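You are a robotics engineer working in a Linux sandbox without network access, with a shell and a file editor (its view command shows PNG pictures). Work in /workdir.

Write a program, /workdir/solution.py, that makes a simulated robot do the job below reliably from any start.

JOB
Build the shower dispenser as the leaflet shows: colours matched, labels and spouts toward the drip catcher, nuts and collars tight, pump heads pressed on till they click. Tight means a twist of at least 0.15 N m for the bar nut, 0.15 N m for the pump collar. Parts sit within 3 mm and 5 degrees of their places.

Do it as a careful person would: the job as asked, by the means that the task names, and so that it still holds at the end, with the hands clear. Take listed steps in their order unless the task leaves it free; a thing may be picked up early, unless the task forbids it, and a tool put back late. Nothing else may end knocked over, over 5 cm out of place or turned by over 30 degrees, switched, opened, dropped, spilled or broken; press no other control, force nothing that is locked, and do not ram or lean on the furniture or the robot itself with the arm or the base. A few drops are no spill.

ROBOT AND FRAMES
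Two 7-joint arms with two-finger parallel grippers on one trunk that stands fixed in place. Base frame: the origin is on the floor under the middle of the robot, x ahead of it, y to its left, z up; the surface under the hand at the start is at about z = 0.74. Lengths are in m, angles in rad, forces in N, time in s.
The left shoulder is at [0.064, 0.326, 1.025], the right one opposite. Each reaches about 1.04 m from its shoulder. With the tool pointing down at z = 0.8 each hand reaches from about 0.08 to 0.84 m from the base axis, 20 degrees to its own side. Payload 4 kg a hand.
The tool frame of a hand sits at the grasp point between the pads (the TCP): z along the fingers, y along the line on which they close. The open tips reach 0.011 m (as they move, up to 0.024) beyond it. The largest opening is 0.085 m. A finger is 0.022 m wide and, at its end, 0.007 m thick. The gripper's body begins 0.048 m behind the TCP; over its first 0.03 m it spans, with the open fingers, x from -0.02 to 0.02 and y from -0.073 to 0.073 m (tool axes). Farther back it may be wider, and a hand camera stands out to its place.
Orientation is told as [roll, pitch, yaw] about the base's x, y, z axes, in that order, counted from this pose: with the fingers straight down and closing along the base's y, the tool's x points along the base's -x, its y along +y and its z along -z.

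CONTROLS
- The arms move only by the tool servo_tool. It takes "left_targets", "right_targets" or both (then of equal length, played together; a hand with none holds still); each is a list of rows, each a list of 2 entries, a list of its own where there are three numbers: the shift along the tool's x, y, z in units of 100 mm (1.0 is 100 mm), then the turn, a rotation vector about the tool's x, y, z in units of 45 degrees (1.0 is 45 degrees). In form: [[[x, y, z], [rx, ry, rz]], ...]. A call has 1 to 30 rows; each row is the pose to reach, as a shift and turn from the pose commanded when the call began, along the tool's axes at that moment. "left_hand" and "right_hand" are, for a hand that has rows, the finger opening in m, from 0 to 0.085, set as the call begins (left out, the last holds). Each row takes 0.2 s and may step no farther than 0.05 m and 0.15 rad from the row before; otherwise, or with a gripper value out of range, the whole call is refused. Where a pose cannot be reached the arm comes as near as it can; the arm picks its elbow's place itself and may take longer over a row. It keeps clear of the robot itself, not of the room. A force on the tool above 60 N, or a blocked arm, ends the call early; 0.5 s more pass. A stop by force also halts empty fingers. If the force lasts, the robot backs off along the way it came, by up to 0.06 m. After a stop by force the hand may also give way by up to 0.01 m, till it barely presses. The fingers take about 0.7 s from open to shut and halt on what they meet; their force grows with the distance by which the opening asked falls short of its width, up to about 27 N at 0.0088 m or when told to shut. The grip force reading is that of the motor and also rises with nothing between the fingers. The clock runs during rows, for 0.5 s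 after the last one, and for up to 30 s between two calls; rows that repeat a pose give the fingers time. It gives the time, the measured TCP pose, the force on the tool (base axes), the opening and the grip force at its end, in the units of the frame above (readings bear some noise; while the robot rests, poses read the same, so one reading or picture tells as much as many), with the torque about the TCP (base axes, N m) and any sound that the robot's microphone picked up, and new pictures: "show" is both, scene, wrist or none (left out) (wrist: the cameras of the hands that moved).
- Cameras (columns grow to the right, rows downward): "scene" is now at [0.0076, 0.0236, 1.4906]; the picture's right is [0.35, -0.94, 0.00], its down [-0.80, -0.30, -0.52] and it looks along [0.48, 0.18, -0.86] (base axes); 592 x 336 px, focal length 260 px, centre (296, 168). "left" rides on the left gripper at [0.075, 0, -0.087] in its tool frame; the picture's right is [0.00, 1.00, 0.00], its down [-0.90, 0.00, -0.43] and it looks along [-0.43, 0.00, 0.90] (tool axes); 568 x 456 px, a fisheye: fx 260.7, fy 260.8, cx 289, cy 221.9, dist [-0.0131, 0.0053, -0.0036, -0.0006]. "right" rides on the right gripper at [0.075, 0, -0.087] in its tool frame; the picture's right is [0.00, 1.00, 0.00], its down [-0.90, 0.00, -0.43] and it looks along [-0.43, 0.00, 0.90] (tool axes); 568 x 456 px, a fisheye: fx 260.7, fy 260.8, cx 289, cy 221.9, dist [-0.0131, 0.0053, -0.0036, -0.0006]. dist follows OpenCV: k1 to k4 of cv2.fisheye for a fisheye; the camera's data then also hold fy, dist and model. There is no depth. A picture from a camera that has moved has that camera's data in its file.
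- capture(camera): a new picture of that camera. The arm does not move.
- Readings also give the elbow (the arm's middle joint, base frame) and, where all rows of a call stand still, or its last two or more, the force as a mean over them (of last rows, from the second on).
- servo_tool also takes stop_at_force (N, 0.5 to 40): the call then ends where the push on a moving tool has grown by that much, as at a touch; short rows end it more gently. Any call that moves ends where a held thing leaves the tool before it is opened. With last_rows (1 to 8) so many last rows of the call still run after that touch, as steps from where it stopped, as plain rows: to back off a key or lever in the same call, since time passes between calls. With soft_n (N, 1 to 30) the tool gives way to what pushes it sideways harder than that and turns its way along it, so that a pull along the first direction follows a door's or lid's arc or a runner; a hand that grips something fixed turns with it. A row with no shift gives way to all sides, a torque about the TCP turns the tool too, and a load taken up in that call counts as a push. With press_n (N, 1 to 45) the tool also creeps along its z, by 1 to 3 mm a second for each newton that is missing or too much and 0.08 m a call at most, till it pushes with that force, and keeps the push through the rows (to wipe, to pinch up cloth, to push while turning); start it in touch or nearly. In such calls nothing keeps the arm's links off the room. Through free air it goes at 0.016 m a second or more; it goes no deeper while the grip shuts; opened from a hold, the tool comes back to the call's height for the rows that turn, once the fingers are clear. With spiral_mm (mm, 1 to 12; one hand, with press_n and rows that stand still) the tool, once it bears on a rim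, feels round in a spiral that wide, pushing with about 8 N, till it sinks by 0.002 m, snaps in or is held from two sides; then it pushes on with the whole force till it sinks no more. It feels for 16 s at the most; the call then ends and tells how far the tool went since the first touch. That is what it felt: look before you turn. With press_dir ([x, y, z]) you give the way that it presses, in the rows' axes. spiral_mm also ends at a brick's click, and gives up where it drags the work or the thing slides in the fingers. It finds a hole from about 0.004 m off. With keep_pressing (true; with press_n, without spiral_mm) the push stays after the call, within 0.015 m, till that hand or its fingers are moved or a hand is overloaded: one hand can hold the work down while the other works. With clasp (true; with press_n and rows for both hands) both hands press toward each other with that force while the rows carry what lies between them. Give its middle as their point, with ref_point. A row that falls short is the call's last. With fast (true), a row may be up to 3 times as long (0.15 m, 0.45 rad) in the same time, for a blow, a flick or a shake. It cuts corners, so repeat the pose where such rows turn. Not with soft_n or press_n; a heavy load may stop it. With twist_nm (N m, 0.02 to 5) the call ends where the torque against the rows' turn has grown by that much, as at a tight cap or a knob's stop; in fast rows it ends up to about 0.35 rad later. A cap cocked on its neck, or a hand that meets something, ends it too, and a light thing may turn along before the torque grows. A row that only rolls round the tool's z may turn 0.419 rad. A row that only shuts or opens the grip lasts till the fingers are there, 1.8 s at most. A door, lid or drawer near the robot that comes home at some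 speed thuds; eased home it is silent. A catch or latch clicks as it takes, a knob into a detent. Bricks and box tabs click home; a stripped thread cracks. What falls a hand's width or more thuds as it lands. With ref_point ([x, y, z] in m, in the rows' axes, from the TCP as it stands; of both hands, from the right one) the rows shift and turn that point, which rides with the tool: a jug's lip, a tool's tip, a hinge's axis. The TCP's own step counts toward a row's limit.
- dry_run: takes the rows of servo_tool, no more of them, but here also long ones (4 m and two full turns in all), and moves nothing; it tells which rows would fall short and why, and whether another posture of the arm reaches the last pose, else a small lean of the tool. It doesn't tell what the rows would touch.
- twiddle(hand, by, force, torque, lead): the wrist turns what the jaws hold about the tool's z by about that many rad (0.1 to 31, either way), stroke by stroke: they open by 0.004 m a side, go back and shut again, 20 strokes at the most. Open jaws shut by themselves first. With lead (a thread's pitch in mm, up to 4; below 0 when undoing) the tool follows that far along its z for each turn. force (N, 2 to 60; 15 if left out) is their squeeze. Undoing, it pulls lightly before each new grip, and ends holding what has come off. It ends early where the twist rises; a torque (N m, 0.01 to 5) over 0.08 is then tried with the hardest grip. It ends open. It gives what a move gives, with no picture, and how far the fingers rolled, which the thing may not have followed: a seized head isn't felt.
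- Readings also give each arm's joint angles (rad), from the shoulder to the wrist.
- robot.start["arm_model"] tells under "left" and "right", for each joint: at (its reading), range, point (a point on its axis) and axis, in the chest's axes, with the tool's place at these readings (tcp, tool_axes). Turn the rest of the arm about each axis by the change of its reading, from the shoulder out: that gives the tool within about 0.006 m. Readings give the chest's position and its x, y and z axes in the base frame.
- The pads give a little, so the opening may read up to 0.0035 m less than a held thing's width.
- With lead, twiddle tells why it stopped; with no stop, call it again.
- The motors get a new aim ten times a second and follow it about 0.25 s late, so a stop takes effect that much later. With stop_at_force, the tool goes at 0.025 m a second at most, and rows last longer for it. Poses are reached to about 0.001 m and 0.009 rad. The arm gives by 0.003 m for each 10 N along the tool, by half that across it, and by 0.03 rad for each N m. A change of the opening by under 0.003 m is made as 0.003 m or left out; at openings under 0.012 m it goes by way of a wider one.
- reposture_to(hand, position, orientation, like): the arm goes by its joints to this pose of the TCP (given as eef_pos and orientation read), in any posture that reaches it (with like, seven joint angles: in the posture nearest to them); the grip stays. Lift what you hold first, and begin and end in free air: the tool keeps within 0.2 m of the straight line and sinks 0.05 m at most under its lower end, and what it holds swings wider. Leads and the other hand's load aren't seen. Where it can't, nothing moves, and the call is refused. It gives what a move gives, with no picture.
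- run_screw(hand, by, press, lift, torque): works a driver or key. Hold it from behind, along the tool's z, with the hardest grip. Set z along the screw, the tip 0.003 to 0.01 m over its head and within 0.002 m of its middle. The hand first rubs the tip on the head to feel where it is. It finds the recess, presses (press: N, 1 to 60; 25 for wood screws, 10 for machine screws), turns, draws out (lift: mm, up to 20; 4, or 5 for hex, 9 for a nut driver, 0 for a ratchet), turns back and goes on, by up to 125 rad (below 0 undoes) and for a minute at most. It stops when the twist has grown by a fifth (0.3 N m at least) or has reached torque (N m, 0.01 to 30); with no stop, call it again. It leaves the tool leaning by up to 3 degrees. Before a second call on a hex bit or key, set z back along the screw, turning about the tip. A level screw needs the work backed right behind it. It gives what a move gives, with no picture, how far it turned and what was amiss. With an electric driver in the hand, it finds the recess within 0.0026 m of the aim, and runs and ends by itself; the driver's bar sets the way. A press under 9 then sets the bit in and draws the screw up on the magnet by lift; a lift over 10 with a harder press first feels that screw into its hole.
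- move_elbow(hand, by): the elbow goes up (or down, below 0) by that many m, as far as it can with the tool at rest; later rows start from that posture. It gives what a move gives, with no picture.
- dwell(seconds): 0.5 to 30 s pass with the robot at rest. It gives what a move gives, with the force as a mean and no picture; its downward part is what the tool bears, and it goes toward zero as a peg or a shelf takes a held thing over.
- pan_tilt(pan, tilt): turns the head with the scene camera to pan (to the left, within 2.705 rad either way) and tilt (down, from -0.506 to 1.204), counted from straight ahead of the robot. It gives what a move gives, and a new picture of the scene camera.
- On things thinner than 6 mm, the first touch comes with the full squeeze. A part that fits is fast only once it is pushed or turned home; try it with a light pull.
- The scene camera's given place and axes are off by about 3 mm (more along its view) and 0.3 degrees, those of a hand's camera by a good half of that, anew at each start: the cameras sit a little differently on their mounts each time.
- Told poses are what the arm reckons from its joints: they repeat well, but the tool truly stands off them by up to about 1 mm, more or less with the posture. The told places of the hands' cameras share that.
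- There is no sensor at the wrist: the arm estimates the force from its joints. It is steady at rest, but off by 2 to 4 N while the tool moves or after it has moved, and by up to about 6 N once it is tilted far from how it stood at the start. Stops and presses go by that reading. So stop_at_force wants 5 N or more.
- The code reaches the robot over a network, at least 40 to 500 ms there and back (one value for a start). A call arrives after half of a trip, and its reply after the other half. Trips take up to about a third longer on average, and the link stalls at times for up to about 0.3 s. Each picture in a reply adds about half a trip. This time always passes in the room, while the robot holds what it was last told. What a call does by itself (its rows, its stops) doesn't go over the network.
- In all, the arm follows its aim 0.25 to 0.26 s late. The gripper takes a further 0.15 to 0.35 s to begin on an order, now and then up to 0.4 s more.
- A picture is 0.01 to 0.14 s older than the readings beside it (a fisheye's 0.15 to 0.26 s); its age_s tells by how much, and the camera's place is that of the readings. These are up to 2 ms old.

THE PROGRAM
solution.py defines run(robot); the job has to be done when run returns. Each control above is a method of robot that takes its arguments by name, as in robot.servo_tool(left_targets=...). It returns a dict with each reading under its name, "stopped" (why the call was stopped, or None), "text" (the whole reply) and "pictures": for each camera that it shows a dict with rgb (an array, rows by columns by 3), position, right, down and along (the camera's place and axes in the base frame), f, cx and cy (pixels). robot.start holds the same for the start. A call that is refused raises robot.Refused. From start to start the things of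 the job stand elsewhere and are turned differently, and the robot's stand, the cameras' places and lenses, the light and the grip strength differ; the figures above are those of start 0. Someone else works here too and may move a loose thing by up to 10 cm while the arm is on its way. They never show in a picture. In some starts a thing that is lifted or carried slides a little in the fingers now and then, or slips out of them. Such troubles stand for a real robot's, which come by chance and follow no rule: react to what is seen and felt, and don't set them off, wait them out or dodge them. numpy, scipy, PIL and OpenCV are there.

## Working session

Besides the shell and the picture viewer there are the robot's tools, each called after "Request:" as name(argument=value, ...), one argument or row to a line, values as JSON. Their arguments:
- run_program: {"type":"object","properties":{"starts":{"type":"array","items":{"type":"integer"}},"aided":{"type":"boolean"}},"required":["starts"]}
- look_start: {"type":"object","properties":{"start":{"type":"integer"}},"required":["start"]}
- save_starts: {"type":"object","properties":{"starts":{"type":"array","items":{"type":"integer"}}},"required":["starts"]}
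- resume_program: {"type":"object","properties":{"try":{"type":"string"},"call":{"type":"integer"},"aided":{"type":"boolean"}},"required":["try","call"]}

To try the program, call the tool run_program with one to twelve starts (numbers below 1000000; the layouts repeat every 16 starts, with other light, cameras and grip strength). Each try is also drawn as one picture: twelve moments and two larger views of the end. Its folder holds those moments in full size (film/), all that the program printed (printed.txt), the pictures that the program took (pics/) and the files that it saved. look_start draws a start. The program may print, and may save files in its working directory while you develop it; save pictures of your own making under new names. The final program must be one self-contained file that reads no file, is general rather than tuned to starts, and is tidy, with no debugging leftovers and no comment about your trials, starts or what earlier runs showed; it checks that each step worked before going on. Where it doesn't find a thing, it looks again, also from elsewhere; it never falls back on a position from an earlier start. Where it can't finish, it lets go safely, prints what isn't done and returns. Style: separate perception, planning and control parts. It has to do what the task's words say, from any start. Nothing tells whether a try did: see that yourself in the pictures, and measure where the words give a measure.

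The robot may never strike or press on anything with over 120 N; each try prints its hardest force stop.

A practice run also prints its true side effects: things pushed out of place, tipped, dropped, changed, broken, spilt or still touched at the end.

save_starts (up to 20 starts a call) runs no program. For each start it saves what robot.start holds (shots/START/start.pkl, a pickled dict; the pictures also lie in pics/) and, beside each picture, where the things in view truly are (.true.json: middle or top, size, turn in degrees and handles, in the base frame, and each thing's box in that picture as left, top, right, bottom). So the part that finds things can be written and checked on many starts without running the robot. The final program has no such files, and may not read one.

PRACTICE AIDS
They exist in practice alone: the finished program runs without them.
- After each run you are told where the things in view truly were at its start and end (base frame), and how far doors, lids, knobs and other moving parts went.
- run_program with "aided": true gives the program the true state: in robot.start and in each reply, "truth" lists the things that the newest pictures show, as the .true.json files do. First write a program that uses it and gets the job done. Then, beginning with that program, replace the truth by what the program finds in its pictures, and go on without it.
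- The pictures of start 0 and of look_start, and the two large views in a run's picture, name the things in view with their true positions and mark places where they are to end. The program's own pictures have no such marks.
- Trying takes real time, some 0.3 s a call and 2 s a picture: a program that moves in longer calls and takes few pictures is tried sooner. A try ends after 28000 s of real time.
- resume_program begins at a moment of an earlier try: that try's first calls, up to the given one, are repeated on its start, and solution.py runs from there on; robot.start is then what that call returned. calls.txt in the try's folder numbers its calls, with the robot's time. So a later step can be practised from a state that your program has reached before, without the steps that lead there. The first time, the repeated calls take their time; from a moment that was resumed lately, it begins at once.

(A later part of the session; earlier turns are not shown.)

View /tmp/a.png

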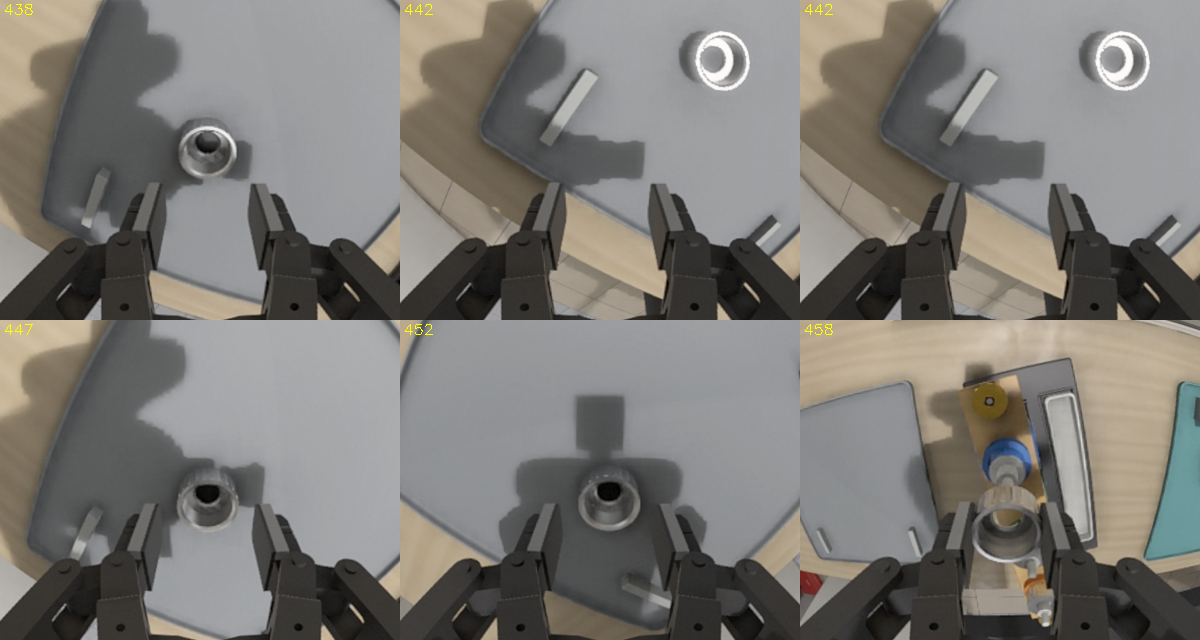

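```bash
cd /workdir && cat src/c_perception.py
```

```text
# =============================================================================
# Perception: shapes are found by matching their edges in hand camera pictures
# =============================================================================

SEEN, FOUND = 0.45, 0.55    # least scores: where a thing is expected, and elsewhere


def edge_field(image, valid, faint=1.0):
    """Per pixel: the edge's doubled direction as a vector that is about 1 long
    on the ridge of any edge that is more than faint, and the edge's plain strength."""
    smooth = cv2.GaussianBlur(image, (0, 0), 0.7)
    gx, gy = cv2.Sobel(smooth, -1, 1, 0) / 8, cv2.Sobel(smooth, -1, 0, 1) / 8
    xx, yy, xy = (gx * gx).sum(2), (gy * gy).sum(2), (gx * gy).sum(2)
    grain = np.percentile((xx + yy)[valid], 30) if valid.any() else 1.0
    scale = valid / (cv2.dilate(xx + yy, np.ones((3, 3))) + 5 * grain + faint ** 2)
    return np.dstack([(xx - yy) * scale, 2 * xy * scale, np.sqrt(xx + yy)]).astype(np.float32)


def lookup(image, pixels, interpolation=cv2.INTER_LINEAR):
    pixels = np.atleast_3d(pixels).astype(np.float32)
    return cv2.remap(image, pixels[..., 0], pixels[..., 1], interpolation)


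class View:
    """One fisheye picture, with the hand and what it holds masked out."""

    def __init__(self, picture, mount, hand_pose, opening, held=None):
        self.picture, self.hand_pose, self.relief = picture, hand_pose, None
        self.rgb = picture["rgb"].astype(np.float32)
        self.remount(mount)
        rows, columns = np.indices(self.rgb.shape[:2])
        lens = np.hypot(columns - picture["cx"], rows - picture["cy"]) < 1.03 * picture["f"]
        lens[:3], lens[-3:], lens[:, :3], lens[:, -3:] = False, False, False, False
        gripper = [b for b in hand_blocks(opening) if b.x == 0 and b.top > -0.09]
        self.beside_hand = self.without(lens, gripper, hand_pose)
        self.beside_load = (self.without(self.beside_hand, held[0].blocks, held[1])
                            if held else self.beside_hand)
        self.edges = edge_field(self.rgb, lens)

    def remount(self, mount):
        """Corrects the told camera pose by a shift and a turn in its own frame."""
        told = np.column_stack([self.picture[key] for key in ("right", "down", "along")])
        self.eye = self.picture["position"] + told @ mount[:3]
        self.axes = told @ turned(mount[3:])

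    def project(self, points):
        picture = self.picture
        x, y, z = np.moveaxis((points - self.eye) @ self.axes, -1, 0)
        radius = np.hypot(x, y) + 1e-12
        angle = np.arctan2(radius, z)
        gain = angle * np.polyval([*picture["dist"][::-1], 1], angle ** 2) / radius
        return np.stack([picture["cx"] + picture["f"] * gain * x,
                         picture["cy"] + picture["fy"] * gain * y], -1)

    def without(self, mask, blocks, pose):
        hidden = np.zeros(mask.shape, np.uint8)
        for block in blocks:
            outline = cv2.convexHull(self.project(carry(pose, block.corners())).astype(np.int32))
            cv2.fillConvexPoly(hidden, outline, 1)
        return mask & (cv2.dilate(hidden, np.ones((5, 5))) == 0)

    def ignore(self, things, relief):
        """Masks out the edges of known things, so that they aren't taken for another's,
        and what lies hidden behind them."""
        lines, self.relief = np.zeros(self.beside_load.shape, np.uint8), relief
        for thing in things:
            for shape in [thing.shape.outlined] + ([thing.kind.rescue.solid] if thing.kind.rescue else []):
                edges = shape.look(carry(inverse(thing.pose), self.eye), True)[0]
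                half = edges[:, ALONG] * edges[:, SHARE, None] / 2
                ends = carry(thing.pose, np.stack([edges[:, POINT] - half, edges[:, POINT] + half], 1))
                cv2.polylines(lines, np.rint(self.project(ends)).astype(np.int32), False, 1, 2)
        self.beside_load = self.beside_load & (lines == 0)

    def sees(self, points, in_hand=False):
        mask = self.beside_hand if in_hand else self.beside_load
        pixels = self.project(points).reshape(-1, points.shape[-2], 2)
        shown = lookup(mask.view(np.uint8), pixels, cv2.INTER_NEAREST).reshape(points.shape[:-1]) > 0
        return shown if in_hand or not self.relief else shown & self.relief.shows(points, self.eye)

    def colours(self, points):
        """The colours of those of the points that are in sight."""
        return lookup(self.rgb, self.project(points)[None])[0][self.sees(points)]


class Fit(NamedTuple):
    pose: np.ndarray
    score: float    # about 1 where all edges in sight match, about 0 by chance
    seen: float     # the length of edge in sight, as a share of all in one view


class Trace:
    """The edges of a posed shape that one view should show, and how they move
    in the picture, across themselves, when the shape is nudged."""

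    def __init__(self, view, shape, pose, in_hand=False):
        self.view = view
        edges, weights = shape.look(carry(inverse(pose), view.eye), in_hand)
        shown = view.sees(carry(pose, edges[:, POINT]), in_hand) if len(edges) else []
        self.edges, self.weights = edges[shown], (weights * edges[:, SHARE] / 0.002)[shown]
        self.seen = self.weights.sum() * 0.002 / shape.edge_length
        self.locate(self.edges, pose)

    def locate(self, edges, pose):
        self.points = carry(pose, edges[:, POINT])
        self.pixels = self.view.project(self.points)
        along = self.view.project(self.points + 1e-4 * edges[:, ALONG] @ pose[:3, :3].T) - self.pixels
        self.across = along[:, ::-1] * (1, -1) / np.linalg.norm(along, axis=1, keepdims=True)
        self.lever = self.points - pose[:3, 3]

    def rates(self):
        """Pixels across each edge per unit of twist."""
        moved = self.view.project(self.points + 1e-4 * np.eye(3)[:, None]) - self.pixels
        shift = np.sum(moved * self.across, axis=2).T / 1e-4
        return np.hstack([shift, np.cross(self.lever, shift)])

    def profiles(self, offsets):
        """The evidence of a parallel edge, and its strength, at offsets across."""
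        pixels = self.pixels[:, None] + offsets[:, None] * self.across[:, None]
        found = lookup(self.view.edges, pixels, cv2.INTER_CUBIC)
        x, y = self.across[:, :1], self.across[:, 1:]
        return found[..., 0] * (x * x - y * y) + found[..., 1] * 2 * x * y, found[..., 2]

    def nearest_edges(self, span):
        """The offset of the picture's edge from each sample, and the trust in it."""
        offsets = np.arange(-span - 1, span + 1.01, 0.5)
        evidence, strength = self.profiles(offsets)
        left, middle, right = strength[:, :-2], strength[:, 1:-1], strength[:, 2:]
        merit = (middle >= left) * (middle > right) * np.maximum(evidence[:, 1:-1], 0)
        best = np.argmax(merit * np.sqrt(np.abs(middle)) * np.exp(-(offsets[1:-1] / span) ** 2), axis=1)
        left, middle, right, merit = (a[np.arange(len(best)), best] for a in (left, middle, right, merit))
        between = np.clip((left - right) / (2 * (left - 2 * middle + right) - 1e-6), -1, 1)
        return offsets[1:-1][best] + 0.5 * between, merit


def traces_of(views, shape, pose, in_hand=False):
    traces = [Trace(view, shape, pose, in_hand) for view in views]
    return [trace for trace in traces if len(trace.edges) >= 6]


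def fit(views, shape, pose, leeway, in_hand=False):
    """Refines a pose. The rows of leeway are the twists by which it may be off."""
    leeway, amounts = np.asarray(leeway), np.zeros(len(leeway))
    for stage, span in enumerate((None, 2.0, 1.5, 1.5)):
        now = nudged(pose, amounts @ leeway)
        if stage < 2:
            traces = traces_of(views, shape, now, in_hand)
        if not traces:
            return Fit(pose, 0.0, 0.0)
        for trace in traces:
            trace.locate(trace.edges, now)
        rates = np.vstack([trace.rates() for trace in traces]) @ leeway.T
        weights = np.concatenate([trace.weights for trace in traces])
        if span is None:
            amounts = best_guess(traces, rates, weights)
            continue
        offsets, trust = np.hstack([trace.nearest_edges(span) for trace in traces])
        change = np.zeros_like(amounts)
        for scale in (1.0, 0.6, 0.4, 0.3, 0.3):
            pull = weights * trust / (1 + ((offsets - rates @ change) / scale) ** 2) / 0.5 ** 2
            change = np.linalg.solve(rates.T * pull @ rates + np.eye(len(change)),
                                     rates.T * pull @ offsets - amounts)
        amounts = amounts + change
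    evidence = np.concatenate([trace.profiles(np.array([-0.5, 0, 0.5]))[0].max(axis=1)
                               for trace in traces])
    return Fit(nudged(pose, amounts @ leeway), np.average(evidence, weights=weights),
               max(trace.seen for trace in traces))


def best_guess(traces, rates, weights):
    """Tries poses all over the leeway and returns the one with most evidence."""
    span = int(min(np.abs(rates).sum(axis=1).max() + 1, 24))
    evidence = np.vstack([trace.profiles(np.arange(-span, span + 0.1, 0.5))[0] for trace in traces])
    evidence = cv2.GaussianBlur(evidence, (7, 1), 1.2)
    some = slice(None, None, 1 + len(weights) // 400)
    rates, weights, evidence = rates[some], weights[some], evidence[some]
    best, random = np.zeros(rates.shape[1]), np.random.default_rng(0)
    for spread in (1.0, 0.3, 0.1):
        guesses = best + spread * random.uniform(-1, 1, (1000, len(best)))
        guesses[0] = best
        index = np.clip(np.rint(2 * (guesses @ rates.T + span)), 0, 4 * span).astype(int)
        support = evidence[np.arange(len(weights)), index] @ weights / weights.sum()
        best = guesses[np.argmax(support - 0.01 * (guesses ** 2).sum(axis=1))]
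    return best


def sliding(shape, reach, turn=None):
    """The leeway of a thing that lies on a level surface."""
    leeway = np.diag([reach, reach, 0, 0, 0, reach / shape.radius if turn is None else turn])
    return leeway[[0, 1, 5] if shape.period else [0, 1]]


def lying(thing, pose, reach, rise=0.003):
    """The leeway of a thing whose height is in doubt too; a head may also rock."""
    rocking = [np.r_[0, 0, 0, 0.08 * pose[:3, 0]]] if thing.kind is HEADS else []
    return np.vstack([sliding(thing.shape, reach), [0, 0, rise, 0, 0, 0], *rocking])


def gripped(pose, hand_pose, slide, tilt, play):
    """The leeway of a part between the pads: it may slide and turn on them."""
    x, y, z = hand_pose[:3, :3].T
    pads = carry(hand_pose, (0, 0, 0.015))
    shifts = [np.r_[shift, 0, 0, 0] for shift in (slide * x, 0.0005 * y, slide * z)]
    turns = [np.r_[np.cross(turn, pose[:3, 3] - pads), turn] for turn in (tilt * y, play * x, play * z)]
    return np.array(shifts + turns)


def grip_seen(view, kind, pose):
    """The pose of a held part that was at this pose unless it has slid."""
    shape, hand = kind.held or kind.shape, view.hand_pose
    toward = bearing(carry(inverse(pose), view.eye))
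    facing = upright((0, 0, 0), toward - wrap(toward, shape.period) if shape.period else toward)
    rolled = [pose @ facing @ upright((0, 0, 0), spin) for spin in kind.spins]
    fits = [fit([view], shape, pose, gripped(pose, hand, 0.0005, kind.play, kind.play), in_hand=True)
            for pose in rolled]
    pose, firm = max(zip(rolled, fits), key=lambda option: option[1].score)
    steps = gripped(pose, hand, 0.006, 0.09, 0)[[0, 2, 3]]
    slid, ends = [], np.array([(0, 0, 0), (0, 0, shape.top)])
    downward = (-1, 0, 1) if firm.score > 0.6 else range(-1, 5)
    for counts in product((-1, 0, 1), downward, (-1, 0, 1)):
        start = nudged(pose, counts @ steps)
        found = fit([view], shape, start, gripped(start, hand, 0.0035, 0.05, kind.play), in_hand=True)
        moved = np.abs(carry(inverse(pose) @ found.pose, ends) - ends).max()
        slid.append((found.score * min(found.seen / max(firm.seen, 0.01) + 0.2, 1) - 5 * moved, found))
    merit, found = max(slid, key=lambda option: option[0])
    best = found if merit > firm.score + 0.06 else firm
    return best._replace(pose=best.pose @ inverse(facing))


def calibrate(views, pose):
    """The camera's true mount and the stand's pose, from views all round its dots."""
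    marks = []
    for view in views:
        own = fit([view], DOTS, pose, np.diag([0.008, 0.008, 0.007, 0, 0, 0.03])[[0, 1, 2, 5]])
        if own.score < 0.6:
            return None
        trace = Trace(view, DOTS, own.pose)
        offsets, trust = trace.nearest_edges(2.0)
        marks.append((trace, trace.pixels + offsets[:, None] * trace.across,
                      np.sqrt(trace.weights * trust)))

    def stand_pose(x):
        return nudged(pose, np.array([x[6], x[7], 0, 0, 0, x[8]]))

    def misfit(x):
        errors = [x[:6] / 0.003]
        for trace, pixels, trust in marks:
            trace.view.remount(x[:6])
            rims = trace.edges[:, POINT] + x[9] * trace.edges[:, OUTWARD]
            model = trace.view.project(carry(stand_pose(x), rims))
            errors.append(trust * np.sum((model - pixels) * trace.across, axis=1) / 0.3)
        return np.concatenate(errors)

    found = least_squares(misfit, np.zeros(10), loss="soft_l1", x_scale=0.001)
    return (found.x[:6], stand_pose(found.x)) if np.median(np.abs(found.fun)) < 1.0 else None


class Plan:
    """Views laid onto level planes over a stretch of the table, for wide searches."""

    def __init__(self, views, low, high, cell=0.0015, steep=4, faint=1.0):
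        self.views, self.low = views, np.array(low[:2])
        self.cell, self.steep, self.faint = cell, steep, faint
        self.fields, self.searches = {}, {}
        self.xs, self.ys = (np.arange(low[k], high[k], cell) for k in (0, 1))
        self.size = cv2.getOptimalDFTSize(len(self.ys)), cv2.getOptimalDFTSize(len(self.xs))

    def field(self, z):
        """The spectrum of the mean edge field at a height; steep views count most."""
        key = round(z / 0.002)
        if key not in self.fields:
            total = np.zeros((len(self.ys), len(self.xs), 3), np.float32)
            for view in self.views:
                height = view.eye[2] - z
                near = [np.flatnonzero(np.abs(axis - view.eye[k]) < height)
                        for k, axis in enumerate((self.xs, self.ys))]
                if min(map(len, near)) < 8:
                    continue
                x, y = np.meshgrid(self.xs[near[0]], self.ys[near[1]])
                points = np.dstack([x, y, np.full_like(x, z)])
                slant = np.hypot(x - view.eye[0], y - view.eye[1]) / height
                valid = view.sees(points) & (slant < 1)
                weight = valid * np.exp(-self.steep * slant ** 2)
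                found = edge_field(lookup(view.rgb, view.project(points), cv2.INTER_CUBIC), valid, self.faint)
                found[..., 2] = 1
                total[np.ix_(near[1], near[0])] += found * weight[..., None]
            mean = cv2.GaussianBlur(total[..., :2] / (total[..., 2:] + 0.01), (0, 0), 0.7)
            self.fields[key] = fft2(mean[..., 0] + 1j * mean[..., 1], self.size)
        return self.fields[key]

    def guesses(self, shape, rest):
        key = shape, rest.tobytes()
        if key not in self.searches:
            self.searches[key] = [pose for _, pose in self.search(shape, rest, shape.period, 8)]
        return self.searches[key]

    def search(self, shape, rest, sweep, count):
        """The likeliest poses of a shape that rests as in the pose rest, slid anywhere
        on the plan and turned by up to sweep, with their scores."""
        edges = shape.look(carry(inverse(rest), UP * 10))[0]
        yaws = np.arange(0, sweep or 1e-9, 3 * self.cell / shape.radius)
        heights = carry(rest, edges[:, POINT])[:, 2]
        tiers = np.round(heights / 0.008)
        layers = [(tiers == tier, self.field(heights[tiers == tier].mean())) for tier in np.unique(tiers)]
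        size = self.size
        best, best_yaw = np.full(size, -1.0), np.zeros(size)
        for yaw in yaws:
            pose = upright((0, 0, 0), yaw) @ rest
            cells = np.rint(carry(pose, edges[:, POINT]) / self.cell).astype(int)
            along = edges[:, ALONG] @ pose[:3, :3].T
            votes = -np.exp(2j * np.arctan2(along[:, 1], along[:, 0])) * edges[:, SHARE]
            spectrum = 0
            for chosen, transform in layers:
                stamp = np.zeros(size, np.complex64)
                np.add.at(stamp, (cells[chosen, 1] % size[0], cells[chosen, 0] % size[1]), votes[chosen])
                spectrum = spectrum + transform * np.conj(fft2(stamp))
            score = ifft2(spectrum).real / edges[:, SHARE].sum()
            best_yaw[score > best] = yaw
            best = np.maximum(best, score)
        return [(best[cell], upright(place, best_yaw[cell]) @ rest)
                for cell, place in self.peaks(best, count, 0.01)]

    def knots(self, z, count):
        """The places where edges of all directions crowd together."""
        field = ifft2(self.field(z))
        total, real, imaginary = (cv2.GaussianBlur(part.astype(np.float32), (0, 0), 0.01 / self.cell)
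                                  for part in (np.abs(field), field.real, field.imag))
        return [place for _, place in self.peaks(total - np.hypot(real, imaginary), count, 0.025)]

    def peaks(self, scores, count, apart):
        """The cells and places of the highest scores that lie some way apart."""
        scores = scores.copy()
        for _ in range(count):
            row, column = np.unravel_index(np.argmax(scores), self.size)
            yield (row, column), np.r_[self.low + self.cell * np.array([column, row]), 0]
            cv2.circle(scores, (int(column), int(row)), int(apart / self.cell), -1.0, -1)


def closest_views(views, shape, pose, count=2):
    top = carry(pose, [(0, 0, shape.top)])
    return sorted((view for view in views if view.sees(top)[0]),
                  key=lambda view: spacing(view.eye, top[0]))[:count]


def colour_at(views, pose, radius, height):
    """The name of the colour on a level circle, or None if it is grey."""
    circle = carry(pose, arc([0, 0, height], radius, 0)[:, POINT])
    colours = np.vstack([view.colours(circle) for view in views] + [np.zeros((1, 3))])
    chroma = (colours - colours.min(axis=1, keepdims=True)) / (colours.max(axis=1, keepdims=True) + 20)
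    vivid = np.median(chroma[chroma.max(axis=1) >= np.median(chroma.max(axis=1))], axis=0)
    return COLOURS[np.argmax(vivid)] if vivid.max() > 0.15 else None


def has_label(view, pose):
    """Whether the front of the flask is paler than its shoulder, as the label is."""
    def saturation(points):
        colours = view.colours(carry(pose, points))
        return np.median(np.ptp(colours, axis=1) / (colours.max(axis=1) + 5)) if len(colours) else np.nan

    patch = [(x, -0.025, z) for x in np.linspace(-0.014, 0.014, 8) for z in np.linspace(0.03, 0.06, 8)]
    above_patch = [(x, -0.025, 0.082) for x in np.linspace(-0.014, 0.014, 8)]
    return saturation(patch) < 0.6 * saturation(above_patch)


def sighted(views, thing, pose, reach):
    """The thing's fit near a pose, if it is there and of the right colour."""
    views = closest_views(views, thing.shape, pose)
    found = fit(views, thing.shape, pose, lying(thing, pose, reach))
    if found.score < SEEN or found.seen < 0.2:
        return None
    if thing.colour and colour_at(views, found.pose, *thing.kind.paint) != thing.colour:
        return None
    return found


def levels(kind):
    """A kind's rests, and the same on the bare table."""
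    return [*kind.rests, *(frame(UP * (TABLE - TRAY)) @ rest for rest in kind.rests
                           if TABLE < rest[2, 3] < TRAY + 0.003)]


def resting_as(level, pose):
    return upright(at_height(pose[:3, 3], 0), yaw_of(pose)) @ level


def settled(views, thing, pose):
    """The fit of the thing at rest on its tray or else on the table, if the pose is
    about that high."""
    if not thing.kind.rescue:
        return resting_as(thing.kind.rests[0], pose)
    views, rests = closest_views(views, thing.shape, pose), levels(thing.kind)
    for group in (rests[:len(thing.kind.rests)], rests[len(thing.kind.rests):]):
        if any(-0.0028 < pose[2, 3] - rest[2, 3] < 0.004 for rest in group):
            fits = [fit(views, thing.shape, resting_as(rest, pose), sliding(thing.shape, 0.002))
                    for rest in group if abs(pose[2, 3] - rest[2, 3]) < 0.0065]
            return max(fits, key=lambda found: found.score).pose
    return pose


def seated(views, kind, pose):
    """The fit of a part that was set down at this pose and may have been held up."""
    tilts = [np.r_[0, 0, 0, 0.1 * pose[:3, 0]], np.r_[0, 0, 0, 0.02 * pose[:3, 1]]] if kind.long else []
    fits = [fit(views, kind.shape, nudged(pose, np.r_[UP * rise, 0, 0, 0]),
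                np.vstack([sliding(kind.shape, 0.003), [0, 0, 0.004, 0, 0, 0], *tilts]))
            for rise in (0.0, 0.006, 0.012)]
    best = max(fits, key=lambda found: found.score - 5 * abs(found.pose[2, 3] - pose[2, 3]))
    return best if best.score > SEEN and best.seen > 0.15 else None


def overlap(shape, pose, other):
    """Whether the middle of a posed shape falls on another thing."""
    middle = carry(inverse(other.pose) @ pose, (0, 0, shape.top / 2))
    return any(block.margin(middle) < 0.008 or block._replace(holes=()).margin(middle) < 0
               for block in other.shape.blocks)


def discover(plan, thing, others):
    """The best fit of a thing anywhere on the plan where no other thing is."""
    guesses = [pose for rest in thing.kind.rests for pose in plan.guesses(thing.shape, rest)
               if not any(overlap(thing.shape, pose, other) for other in others)]
    fits = [sighted(plan.views, thing, pose, 0.003) for pose in guesses]
    return max((found for found in fits if found and found.score > FOUND), default=None,
               key=lambda found: found.score - 8 * min(abs(found.pose[2, 3] - level[2, 3])
                                                       for level in levels(thing.kind)))


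def postures(rescue, floor):
    """Poses of a part that lies any way up on a floor, but for their yaw."""
    solid = rescue.solid
    for tilt, spin in rescue.lies:
        axes = turned([tilt, 0, 0]) @ turned(UP * spin)
        height = -((solid.hull - solid.middle) @ axes[2]).min()
        if height < 0.07:
            yield frame(UP * (floor + height) - axes @ solid.middle, axes)


def sweep_of(solid, pose):
    """The turn about the vertical after which a posed solid looks the same."""
    return solid.period if abs(pose[2, 2]) > 0.999 else TURN


def tumbling(solid, pose, reach):
    """The leeway of a thing of which nothing is sure."""
    lever = pose[:3, 3] - carry(pose, solid.middle)
    arms = [np.linalg.norm(np.cross(solid.hull - solid.middle, axis), axis=1).max() for axis in np.eye(3)]
    turns = [axis * min(2.5 * reach / arm, 50 * reach) for axis, arm in zip(pose[:3, :3].T, arms)]
    return np.vstack([np.diag([reach, reach, 2.5 * reach, 0, 0, 0])[:3],
                      *(np.r_[np.cross(turn, lever), turn] for turn in turns[:3 if solid.period else 2])])


def merit_of(found):
    """How much speaks for a fit: a good match counts more where more of it is seen."""
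    return (found.score - 0.3) * min(found.seen, 2.0)


def fallen_fit(views, thing, pose):
    """The fit of a fallen thing near a pose, and its merit; no merit if the colour is wrong."""
    solid = thing.kind.rescue.solid
    middle = carry(pose, [solid.middle])
    views = sorted((view for view in views if view.sees(middle, in_hand=True)[0]),
                   key=lambda view: spacing(view.eye, middle[0]))[:4]
    rough = fit(views, solid, pose, tumbling(solid, pose, 0.004)).pose
    found = fit(views, solid, rough, tumbling(solid, rough, 0.002))
    right = not thing.colour or colour_at(views, found.pose, *thing.kind.paint) == thing.colour
    sunk = max(TABLE - 0.002 - carry(found.pose, solid.hull)[:, 2].min(), 0)
    return right * merit_of(found._replace(score=found.score - 20 * sunk)), found


def matched_guesses(plan, rescue, floors):
    """Poses in which a fallen part's outline matches the plan, the likeliest first."""
    guesses = [guess for floor in floors for rest in postures(rescue, floor)
               for guess in plan.search(rescue.solid, rest, sweep_of(rescue.solid, rest), 8)]
    return [pose for _, pose in sorted(guesses, key=lambda guess: -guess[0])]


def spun_guesses(views, rescue, place):
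    """The likeliest of all the poses in which a small part may lie at a place."""
    views, fits = sorted(views, key=lambda view: spacing(view.eye, place))[:2], []
    for rest in postures(rescue, place[2]):
        centred = frame(-at_height(carry(rest, rescue.waists[0]), 0)) @ rest
        for yaw in np.arange(0, sweep_of(rescue.solid, rest) or 0.1, TURN / 12):
            fits.append(fit(views, rescue.solid, upright(at_height(place, 0), yaw) @ centred,
                            np.diag([0.014, 0.014, 0, 0, 0, 0.27])[[0, 1, 5]]))
    return [found.pose for found in sorted(fits, key=lambda found: -merit_of(found))[:4]]


def fallen_guesses(views, rescue, area, floors, relief, knots):
    """Poses in which a fallen part may lie in an area. A small part is also tried
    every way round at so many knots of unknown edges."""
    plan, poses = Plan(views, *area, cell=0.002, steep=5, faint=10), []
    for place in plan.knots(floors[0] + 0.006, knots) if rescue.small else ():
        poses += spun_guesses(views, rescue, place - UP * relief.over(place[None]))
    return poses + matched_guesses(plan, rescue, floors)


def discover_fallen(views, thing, guesses, possible):
    """The good fits of a fallen thing near the guessed poses, as far as they are
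    possible: one for each place, the best first."""
    solid = thing.kind.rescue.solid

    def crowd(pose, poses, within):
        return sum(spacing(carry(pose, solid.middle), carry(other, solid.middle)) < within
                   for other in poses)

    poses, best = [], []
    for pose in guesses:
        if len(poses) < 56 and crowd(pose, poses, 0.015) < 24 and possible(pose):
            poses.append(pose)
    for merit, found in sorted((fallen_fit(views, thing, pose) for pose in poses),
                               key=lambda option: -option[0]):
        if merit > 0.1 and possible(found.pose) and not crowd(found.pose, [b.pose for b in best], 0.03):
            best.append(found)
    return best


def rests_near(kind, pose, relief):
    """The poses near this one in which a part would rest on the floor, each with
    whether it would count as fallen."""
    solid, up = kind.rescue.solid, pose[2, :3]
    rests = [(resting_as(level, pose), False) for level in levels(kind)]
    landing = max(kind.rescue.landings, key=lambda landing: landing @ up)
    if landing[2] < 0.5:
        laid = pose @ frame(solid.middle, turned(np.cross(landing, up))) @ frame(-solid.middle)
        foot = carry(laid, solid.hull)[:, 2].min()
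        rests += [(frame(UP * (floor - foot)) @ laid, True) for floor in (TRAY, TABLE)]
    for rest, fallen in rests:
        hull = carry(rest, solid.hull)
        gap = relief.over(at_height(carry(rest, solid.middle), hull[:, 2].min())[None])[0]
        shift = np.abs(hull - carry(pose, solid.hull)).max()
        if gap > -0.002 and (shift < 0.015 and gap < 0.002 if fallen else shift < 0.009):
            yield rest, fallen


def true_lie(views, thing, found, relief):
    """The pose of a thing that was found as fallen, and whether it is fallen indeed. It may be
    the other way up. In doubt, it rests on the floor and lies as it was set down."""
    def merit(option):
        as_set_down = 0 if thing.strayed else option[0].pose[:3, 2] @ thing.pose[:3, 2]
        return (option[0].score - 0.4) * option[0].seen + 0.15 * as_set_down

    rescue, solid = thing.kind.rescue, thing.kind.rescue.solid
    flipped = fallen_fit(views, thing, found.pose @ frame(2 * solid.middle, turned([np.pi, 0, 0])))[1]
    ways, options = sorted((found, flipped), key=lambda way: -way.pose[2, 2]), []
    for way in ways[:1] if rescue.two_faced else ways:
        options.append((way._replace(score=way.score - 0.06), True))
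        options += [(fit(views, solid, pose, sliding(solid, 0.003)), fallen)
                    for pose, fallen in rests_near(thing.kind, way.pose, relief)]
    best, fallen = max(options, key=merit)
    return best.pose, fallen
```

```bash
cd /workdir && cat /tmp/t64.py; cat dev/hooks.py
```

```text
from lib import *
sys.path.insert(0,'/tmp')
cv2.setNumThreads(1)
def scout(t,known,V):
    R=Reach(np.array([.06,.33,1.025])); S=Scene(R)
    S.stand=[k for k in known if k.kind is STANDS][0]; S.rack=[k for k in known if k.kind is RACKS][0]
    S.trays=[k for k in known if k.kind in (SQUARE_TRAYS,WIDE_TRAYS)]; S.loose=[k for k in known if k.kind.rescue]+[t]
    R.back=0.03+max(carry(k.pose,k.shape.hull)[:,0].max() for k in known if not k.kind.rescue)
    sc=Scout.__new__(Scout); sc.scene,sc.reach=S,R; return sc
C=[('029_start105',173,180),('029_start105',202,180),('029_start105',261,180),('029_start105',378,180),('028_start48',154,0),('028_start48',183,0),('028_start57',197,0),('028_start57',226,0),('028_start63',160,0),
('029_start108',547,90),('029_start108',517,180),('029_start108',488,180),('029_start102',462,90),('028_start48',759,180),('028_start48',788,90),('028_start48',817,0),('028_start63',666,180),('028_start63',923,90),('029_start111',97,90),('029_start111',168,0)]
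TT={}
for run,call,tilt in C[int(sys.argv[1])::2]:
    T=TT[run]=TT.get(run) or tape(run)
    V,t,known,a=search_at(run,call,T,False); sc=scout(t,known,V)
    F=sc.search(t,V,np.array([a['low'][:2],a['high'][:2]]),a['floors'],2,[frame((x, y, 0)) @ t.pose for x, y in product((0, -0.006, 0.006), repeat=2)])
    f=F[0]; g=fallen_fit(V,t,f.pose @ frame(2 * t.kind.rescue.solid.middle, turned([np.pi, 0, 0])))[1]
    t.strayed=True; p,fallen=true_lie(V,t,f,V[0].relief); w=f
    print(run[4:],call,t.kind.name,tilt,[f'{np.degrees(tilt_of(x.pose)):.0f} {x.score:.2f} {x.seen:.2f} m {(x.score-.4)*x.seen:.2f}' for x in (f,g)],'->',f'{np.degrees(tilt_of(p)):.0f}',fallen,carry(p,t.shape.middle).round(4),'moved',mm(np.abs(carry(p,t.shape.hull)-carry(w.pose,t.shape.hull)).max()),flush=True)


# ---------------- development harness (not part of the final program) ----------------
import os, pickle, time, traceback, glob as _glob
np.set_printoptions(suppress=True, linewidth=220, precision=4)
class Tape:
    def __init__(self, robot, old=None, upto=None):
        self.robot, self.log, self.n = robot, [], 0
        self.Refused = robot.Refused if robot else RuntimeError
        self.old, self.upto, self.truth = [], upto, {}
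        if old:
            with open(old + '/tape.pkl', 'rb') as f:
                try:
                    while True: self.old.append(pickle.load(f))
                except EOFError: pass
        self.out = open('tape.pkl', 'wb') if robot else None
        self.start = self.back(0) if old else robot.start
        self.keep('start', {}, self.start)
    def back(self, n):
        r = dict(self.old[n][2]); r['pictures'] = {k: dict(p, rgb=cv2.imdecode(p['png'], 1)) for k, p in (r.get('pictures') or {}).items() if 'png' in p}
        return r
    def keep(self, name, kw, r):
        self.reply = r
        slim = dict(r, pictures={k: {'png': p['png'] if 'png' in p else cv2.imencode('.png', p['rgb'])[1], **{a: b for a, b in p.items() if a != 'rgb'}} for k, p in (r.get('pictures') or {}).items()})
        if self.out: pickle.dump((name, kw, slim), self.out); self.out.flush()
        if r.get('truth') is not None: self.truth = r['truth']
    def __getattr__(self, name):
        def call(**kw):
            self.n += 1
            if self.old and self.n <= (self.upto or 10**9):
                if self.n >= len(self.old): raise SystemExit('tape ends')
                if self.old[self.n][0] != name or sorted(self.old[self.n][1]) != sorted(kw) or (name == 'servo_tool' and 'left_targets' in kw and np.abs(np.subtract(kw['left_targets'][-1], self.old[self.n][1]['left_targets'][-1])).max() > .1):
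                    print('  !! tape differs at', self.n, name, sorted(kw), self.old[self.n][0], sorted(self.old[self.n][1]))
                    if not self.robot: raise SystemExit
                r = self.back(self.n)
            else:
                r = getattr(self.robot, name)(**kw)
            self.keep(name, kw, r)
            if r.get('heard') or (r['stopped'] and 'changed by as much' not in r['stopped']): say('   ~', name, r.get('heard'), r['stopped'], r['left_ft_force'][2])
            if 'spiral_mm' in kw: say('   ~spiral', r.get('the left tool went since the first touch'))
            return r
        return call
_print = print
def print(*a, **k):
    if not TAPE.robot: return _print(*a, **k)
    with open('log.txt', 'a') as f: _print(*a, file=f)
    if not str(a[0]).startswith('[') and not str(a[0]).startswith('Trying'): _print(*a)
def say(*a): print(f"[{TAPE.n} {TAPE.reply['t']:.0f}s]", *a)
def note(tag, **k):
    if TAPE.robot:
        with open('notes.pkl', 'ab') as f: pickle.dump((tag, TAPE.n, k), f)
def mm(v): return np.round(np.asarray(v) * 1000, 1)
def dpose(a, b):
    d = inverse(a) @ b; return f"{mm(d[:3,3])} {np.round(np.degrees(turn_of(d[:3,:3])),1)}"
def spy(owner, name, after):
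    inner = getattr(owner, name) if not isinstance(owner, dict) else owner[name]
    def outer(*a, **k):
        r = inner(*a, **k); after(r, *a, **k); return r
    owner.__setitem__(name, outer) if isinstance(owner, dict) else setattr(owner, name, outer)
def before(owner, name, first):
    inner = getattr(owner, name)
    def outer(*a, **k):
        first(*a, **k); return inner(*a, **k)
    setattr(owner, name, outer)
LAST = {}
spy(globals(), 'fit', lambda r, views, shape, pose, leeway, in_hand=False: LAST.update(fit=r, start=pose, views=views, shape=shape))
spy(globals(), 'grip_seen', lambda r, view, kind, pose: say(f'   in hand {r.score:.2f} seen {r.seen:.2f} foot', mm(view.hand_pose[:3,:3].T @ (r.pose[:3,3] - pose[:3,3])), np.round(np.degrees(view.hand_pose[:3,:3].T @ turn_of(r.pose[:3,:3] @ pose[:3,:3].T)), 1)))
spy(globals(), 'settled', lambda r, views, thing, pose: len(views) == 2 and say(f"   at {r[:3,3]} yaw {np.degrees(yaw_of(r)):.0f} tilt {np.degrees(tilt_of(r)):.0f} free z {pose[2,3]:.4f} score {LAST['fit'].score:.2f}"))
spy(globals(), 'discover', lambda r, plan, t, o: (r is None or TAPE.n > 30) and say('   found', t.kind.name, t.colour or '', r and f'{r.pose[:3,3]} {np.degrees(yaw_of(r.pose)):.0f} {np.degrees(tilt_of(r.pose)):.0f} {r.score:.2f}'))
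spy(globals(), 'sighted', lambda r, views, t, pose, reach: r is None and (reach != 0.003 or pose is t.pose) and say('   not sighted', t.kind.name, f"{LAST['fit'].score:.2f} {LAST['fit'].seen:.2f}"))
spy(globals(), 'seated', lambda r, views, kind, pose: say('   measured', r and f"{dpose(pose, r.pose)} score {r.score:.2f} seen {r.seen:.2f}"))
spy(Scout, 'calibrate', lambda r, b: say('mount', mm(b.mount), 'stand', b.stand.position, np.degrees(yaw_of(b.stand.pose)).round(1)))
before(Builder, 'install', lambda b, step: say('STEP', step, step.seat[0], f'cpu {time.process_time():.0f}'))
before(Carrier, 'take', lambda s, g: (g.blind or g.cost > 3 or g.opening < g.load.span + .01) and say(f'   grasp cost {g.cost:.1f} blind {g.blind} span {g.load.span:.3f} slack {g.opening - g.load.span:.3f} tcp in thing', mm(inverse(g.load.in_tool)[:3,3])))
spy(globals(), 'discover_fallen', lambda rr, views, t, *a: say('   fallen?', len(views), t.kind.name, [f'{carry(r.pose, t.shape.middle).round(3)} tilt {np.degrees(tilt_of(r.pose)):.0f} score {r.score:.2f} seen {r.seen:.2f}' for r in rr[:2]], truth_of(t)))
before(Scout, 'search', lambda s, t, views, area, floors, *a: note('search', kind=t.kind.name, colour=t.colour, pose=t.pose, low=area[0], high=area[1], floors=floors, views=len(views), mount=s.mount, known=[(k.kind.name, k.pose, None if k.shape is k.kind.shape else (list(map(tuple, k.shape.blocks)), k.shape.drawn)) for k in s.scene.planner(but=t).things]))
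spy(Scout, 'examine', lambda r, s, t: (note('searched', ok=r, pose=t.pose, fallen=t.fallen), say('   searched', r, 'fallen', t.fallen, f'tilt {np.degrees(tilt_of(t.pose)):.0f}', f'cpu {time.process_time():.0f}')))
spy(Carrier, 'put_down', lambda r, c, pose: say(f'   put down at {pose[:3,3]} tilt {np.degrees(tilt_of(pose)):.0f} pitch {c.arm.hand.pitch:.2f} F {c.arm.force} cpu {time.process_time():.0f}'))
def truth_of(t):
    key = {'bar': 'locking', 'pump head': 'head', 'pump core': 'core'}.get(t.kind.name, t.kind.name)
    return [(k['centre'], k.get('tilt')) for k in TAPE.truth if key in k['name'] and (k.get('tilt') or t.pose is None or spacing(k['centre'], t.position) < 0.25)]
spy(Builder, 'pick', lambda r, b, t, step=None: say(f'   picked w {b.arm.width:.4f} yaw-mid {b.arm.hand.yaw - b.scene.reach.middle_yaw(b.arm.hand.position):.2f} pitch {b.arm.hand.pitch:.2f} roll {b.arm.hand.roll:.2f} dev', mm(b.arm.hand.position - b.arm.commanded.position)))
spy(Scout, 'true_start', lambda r, b, step, views: say(f"   seat {r[:3,3]} guide {mm((inverse(b.scene.start(step)) @ r)[:2,3])} score {LAST['fit'].score:.2f} stand yaw {np.degrees(yaw_of(b.stand.pose)):.1f}"))
spy(Carrier, 'insert', lambda r, b, goal: say(f'   inserted dev', mm(b.arm.hand.position - goal.position), 'F', b.arm.force, f'pitch {b.arm.hand.pitch:.2f}'))
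spy(Scene, 'sits', lambda r, s, part, step, *a: say('   sits', r, dpose(s.seat(step), part.pose)))
spy(Arm, 'screw', lambda r, a, *x: say('   screwed', r, a.hand.position))
spy(Carrier, 'press_home', lambda r, c, h: say('   pressed', mm(c.arm.hand.position[2] - h), 'F', c.arm.force))
before(Scout, 'check_grip', lambda b, view: note('grip', kind=b.carrier.load.thing.kind.name, in_tool=b.carrier.load.in_tool, mount=b.mount))
_build0 = Builder.build
def _guard(self):
    try: Builder.build0(self)
    except (Setback, self.robot.Refused): raise
    except Exception as e: print('CRASH', repr(e)[:150], [(f.name, f.lineno) for f in traceback.extract_tb(e.__traceback__) if f.name != 'outer'][-4:]); raise
Builder.build0, Builder.build = _build0, _guard
_run = run
def run(robot, old=None, upto=None):
    global TAPE
    cv2.setNumThreads(1)
    if robot and RESUME: old, upto = RESUME
    TAPE = Tape(robot, old, upto)
    try: _run(TAPE)
    except Exception as e: print('CRASH', repr(e)[:150], [(f.name, f.lineno) for f in traceback.extract_tb(e.__traceback__) if f.name != 'outer'][-4:])
    say('END', f'cpu {time.process_time():.0f}')
before_seated = seated
def seated(views, kind, pose):
    note('seated', kind=kind.name, pose=pose); return before_seated(views, kind, pose)
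```

```bash
cd /workdir && grep -n "searched\|fallen?" runs/032_start139/log.txt | cut -c1-200; grep -n "def search_at" -A14 dev/lib.py /tmp/*.py | head -30; grep -n "class Solid" -A75 src/a_geometry.py
```

```text
44:[127 368s]    fallen? 4 bar ['[0.489 0.555 0.754] tilt 9 score 0.91 seen 2.32', '[0.487 0.627 0.752] tilt 9 score 0.63 seen 2.33'] [([0.488, 0.554, 0.755], 9)]
45:[127 368s]    searched True fallen True tilt 9 cpu 60
150:[369 1420s]    fallen? 9 collar ['[0.718 0.084 0.756] tilt 86 score 0.55 seen 3.63', '[0.671 0.061 0.758] tilt 91 score 0.47 seen 1.50'] [([0.471, 0.288, 0.876], 0)]
151:[384 1469s]    fallen? 4 collar ['[0.717 0.084 0.757] tilt 90 score 0.69 seen 3.25'] []
152:[384 1469s]    searched True fallen True tilt 90 cpu 131
158:[413 1554s]    fallen? 4 collar ['[0.608 0.647 0.76 ] tilt 90 score 0.63 seen 3.25'] []
159:[413 1554s]    searched True fallen True tilt 90 cpu 142
165:[442 1646s]    fallen? 4 collar ['[0.517 0.606 0.753] tilt 1 score 0.74 seen 3.25'] []
166:[442 1646s]    searched True fallen False tilt 0 cpu 156
dev/lib.py:61:def search_at(run,call,T=None,mask=True):
dev/lib.py-62-    """the inputs of the search that ended at this call"""
dev/lib.py-63-    T=T or tape(run); a=[k for tag,n,k in notes(run) if tag=='search' and n==call][0]
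dev/lib.py-64-    known=[Thing(ALL[n],None,p,sh and Shape([Block(*x) for x in sh[0]],sh[1],ALL[n].shape.period)) for n,p,sh in a['known']]
dev/lib.py-65-    V=[tview(T,n,a['mount']) for n in [n for n in range(call+1) if T[n][2]['pictures']][-a['views']:]]
dev/lib.py-66-    if mask:
dev/lib.py-67-        for v in V: v.ignore(known)
dev/lib.py-68-    return V,Thing(KINDS[a['kind']],a['colour'],a['pose'],fallen=True),known,a
dev/lib.py-69-def ortho(V,low,high,z=TRAY+.005,cell=.001,steep=12):
dev/lib.py-70-    x,y=np.meshgrid(np.arange(low[0],high[0],cell),np.arange(low[1],high[1],cell),indexing='ij'); P=np.dstack([x,y,0*x+z])[::-1,::-1]
dev/lib.py-71-    tot=np.zeros(P.shape[:2]+(4,))
dev/lib.py-72-    for v in V:
dev/lib.py-73-        sl=np.hypot(P[...,0]-v.eye[0],P[...,1]-v.eye[1])/(v.eye[2]-z); w=v.sees(P,True)*np.exp(-steep*sl**2)
dev/lib.py-74-        tot+=np.dstack([lookup(v.rgb,v.project(P)),0*x+1])*w[...,None]
dev/lib.py-75-    return (tot[...,:3]/(tot[...,3:]+1e-12)).astype(np.uint8), lambda p:(int((high[1]-p[1])/cell),int((high[0]-p[0])/cell))
291:class Solid:
292-    """How a body looks from any side: the outline of its convex lumps, each the
293-    hull of some blocks, the rims on the faces that look up and down, and those
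294-    that show only from straight below. A wall that hangs under a rim, told by a
295-    height below 0, shows only where it faces the eye."""
296-
297-    def __init__(self, lumps, upper=(), lower=(), period=TURN, sunken=()):
298-        self.lumps = [np.vstack([block.corners() for block in lump]) for lump in lumps]
299-        self.rims = [(side, steep, rim) for side, steep, rims
300-                     in ((1, 0.2, upper), (-1, 0.2, lower), (-1, 0.8, sunken)) for rim in rims]
301-        self.period, self.hull = period, np.vstack(self.lumps)
302-        self.middle = (self.hull.min(axis=0) + self.hull.max(axis=0)) / 2
303-        self.radius = np.linalg.norm(self.hull - self.middle, axis=1).max()
304-        self.edge_length = 4 * self.radius
305-
306-    def look(self, eye, close=False):
307-        """The edge samples that an eye can see, and how clearly each shows."""
308-        axes = np.linalg.svd([self.middle - eye])[2]
309-
310-        def flat(points):
311-            depth, *across = axes @ (points - eye).T
312-            return (across / depth).T
313-
314-        def covered(points, lumps):
315-            inside = np.zeros(len(points), bool)
316-            for corners in (flat(outlines[k]) for k in lumps):
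317-                sides, rays = np.roll(corners, -1, axis=0) - corners, flat(points)[:, None] - corners
318-                inside |= np.all(sides[:, 0] * rays[..., 1] > sides[:, 1] * rays[..., 0], axis=1)
319-            return inside
320-
321-        outlines = [lump[cv2.convexHull(flat(lump).astype(np.float32), returnPoints=False)[:, 0]]
322-                    for lump in self.lumps]
323-        every, pieces = range(len(outlines)), []
324-        for k, outline in enumerate(outlines):
325-            edges = polygon(outline)
326-            pieces.append((edges[~covered(edges[:, POINT], set(every) - {k})], 1.0))
327-        for side, steep, rim in self.rims:
328-            sight = (eye - rim[0, POINT]) / np.linalg.norm(eye - self.middle)
329-            if side * sight[2] > steep:
330-                nearer = [k for k in every if np.min(side * (self.lumps[k][:, 2] - rim[0, 2])) > -1e-4]
331-                facing = (rim[:, WALL] >= 0) | (rim[:, OUTWARD] @ sight > 0.15)
332-                pieces.append((rim[facing & ~covered(rim[:, POINT], nearer)], 0.7))
333-        return (np.vstack([edges for edges, _ in pieces]),
334-                np.concatenate([np.full(len(edges), weight) for edges, weight in pieces]))
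335-
336-
337-def polygon(corners):
338-    """Edge samples all round a polygon in space."""
339-    runs = np.roll(corners, -1, axis=0) - corners
340-    lengths = np.linalg.norm(runs, axis=1)
341-    ends, count = np.cumsum(lengths), int(np.clip(lengths.sum() / 0.002, 8, 150))
342-    marks = (np.arange(count) + 0.5) * ends[-1] / count
343-    side = np.searchsorted(ends, marks)
344-    rows = np.zeros((count, 11))
345-    rows[:, ALONG], rows[:, SHARE] = runs[side] / lengths[side, None], ends[-1] / count
346-    rows[:, POINT] = corners[side] + rows[:, ALONG] * (marks - (ends - lengths)[side])[:, None]
347-    return rows
```

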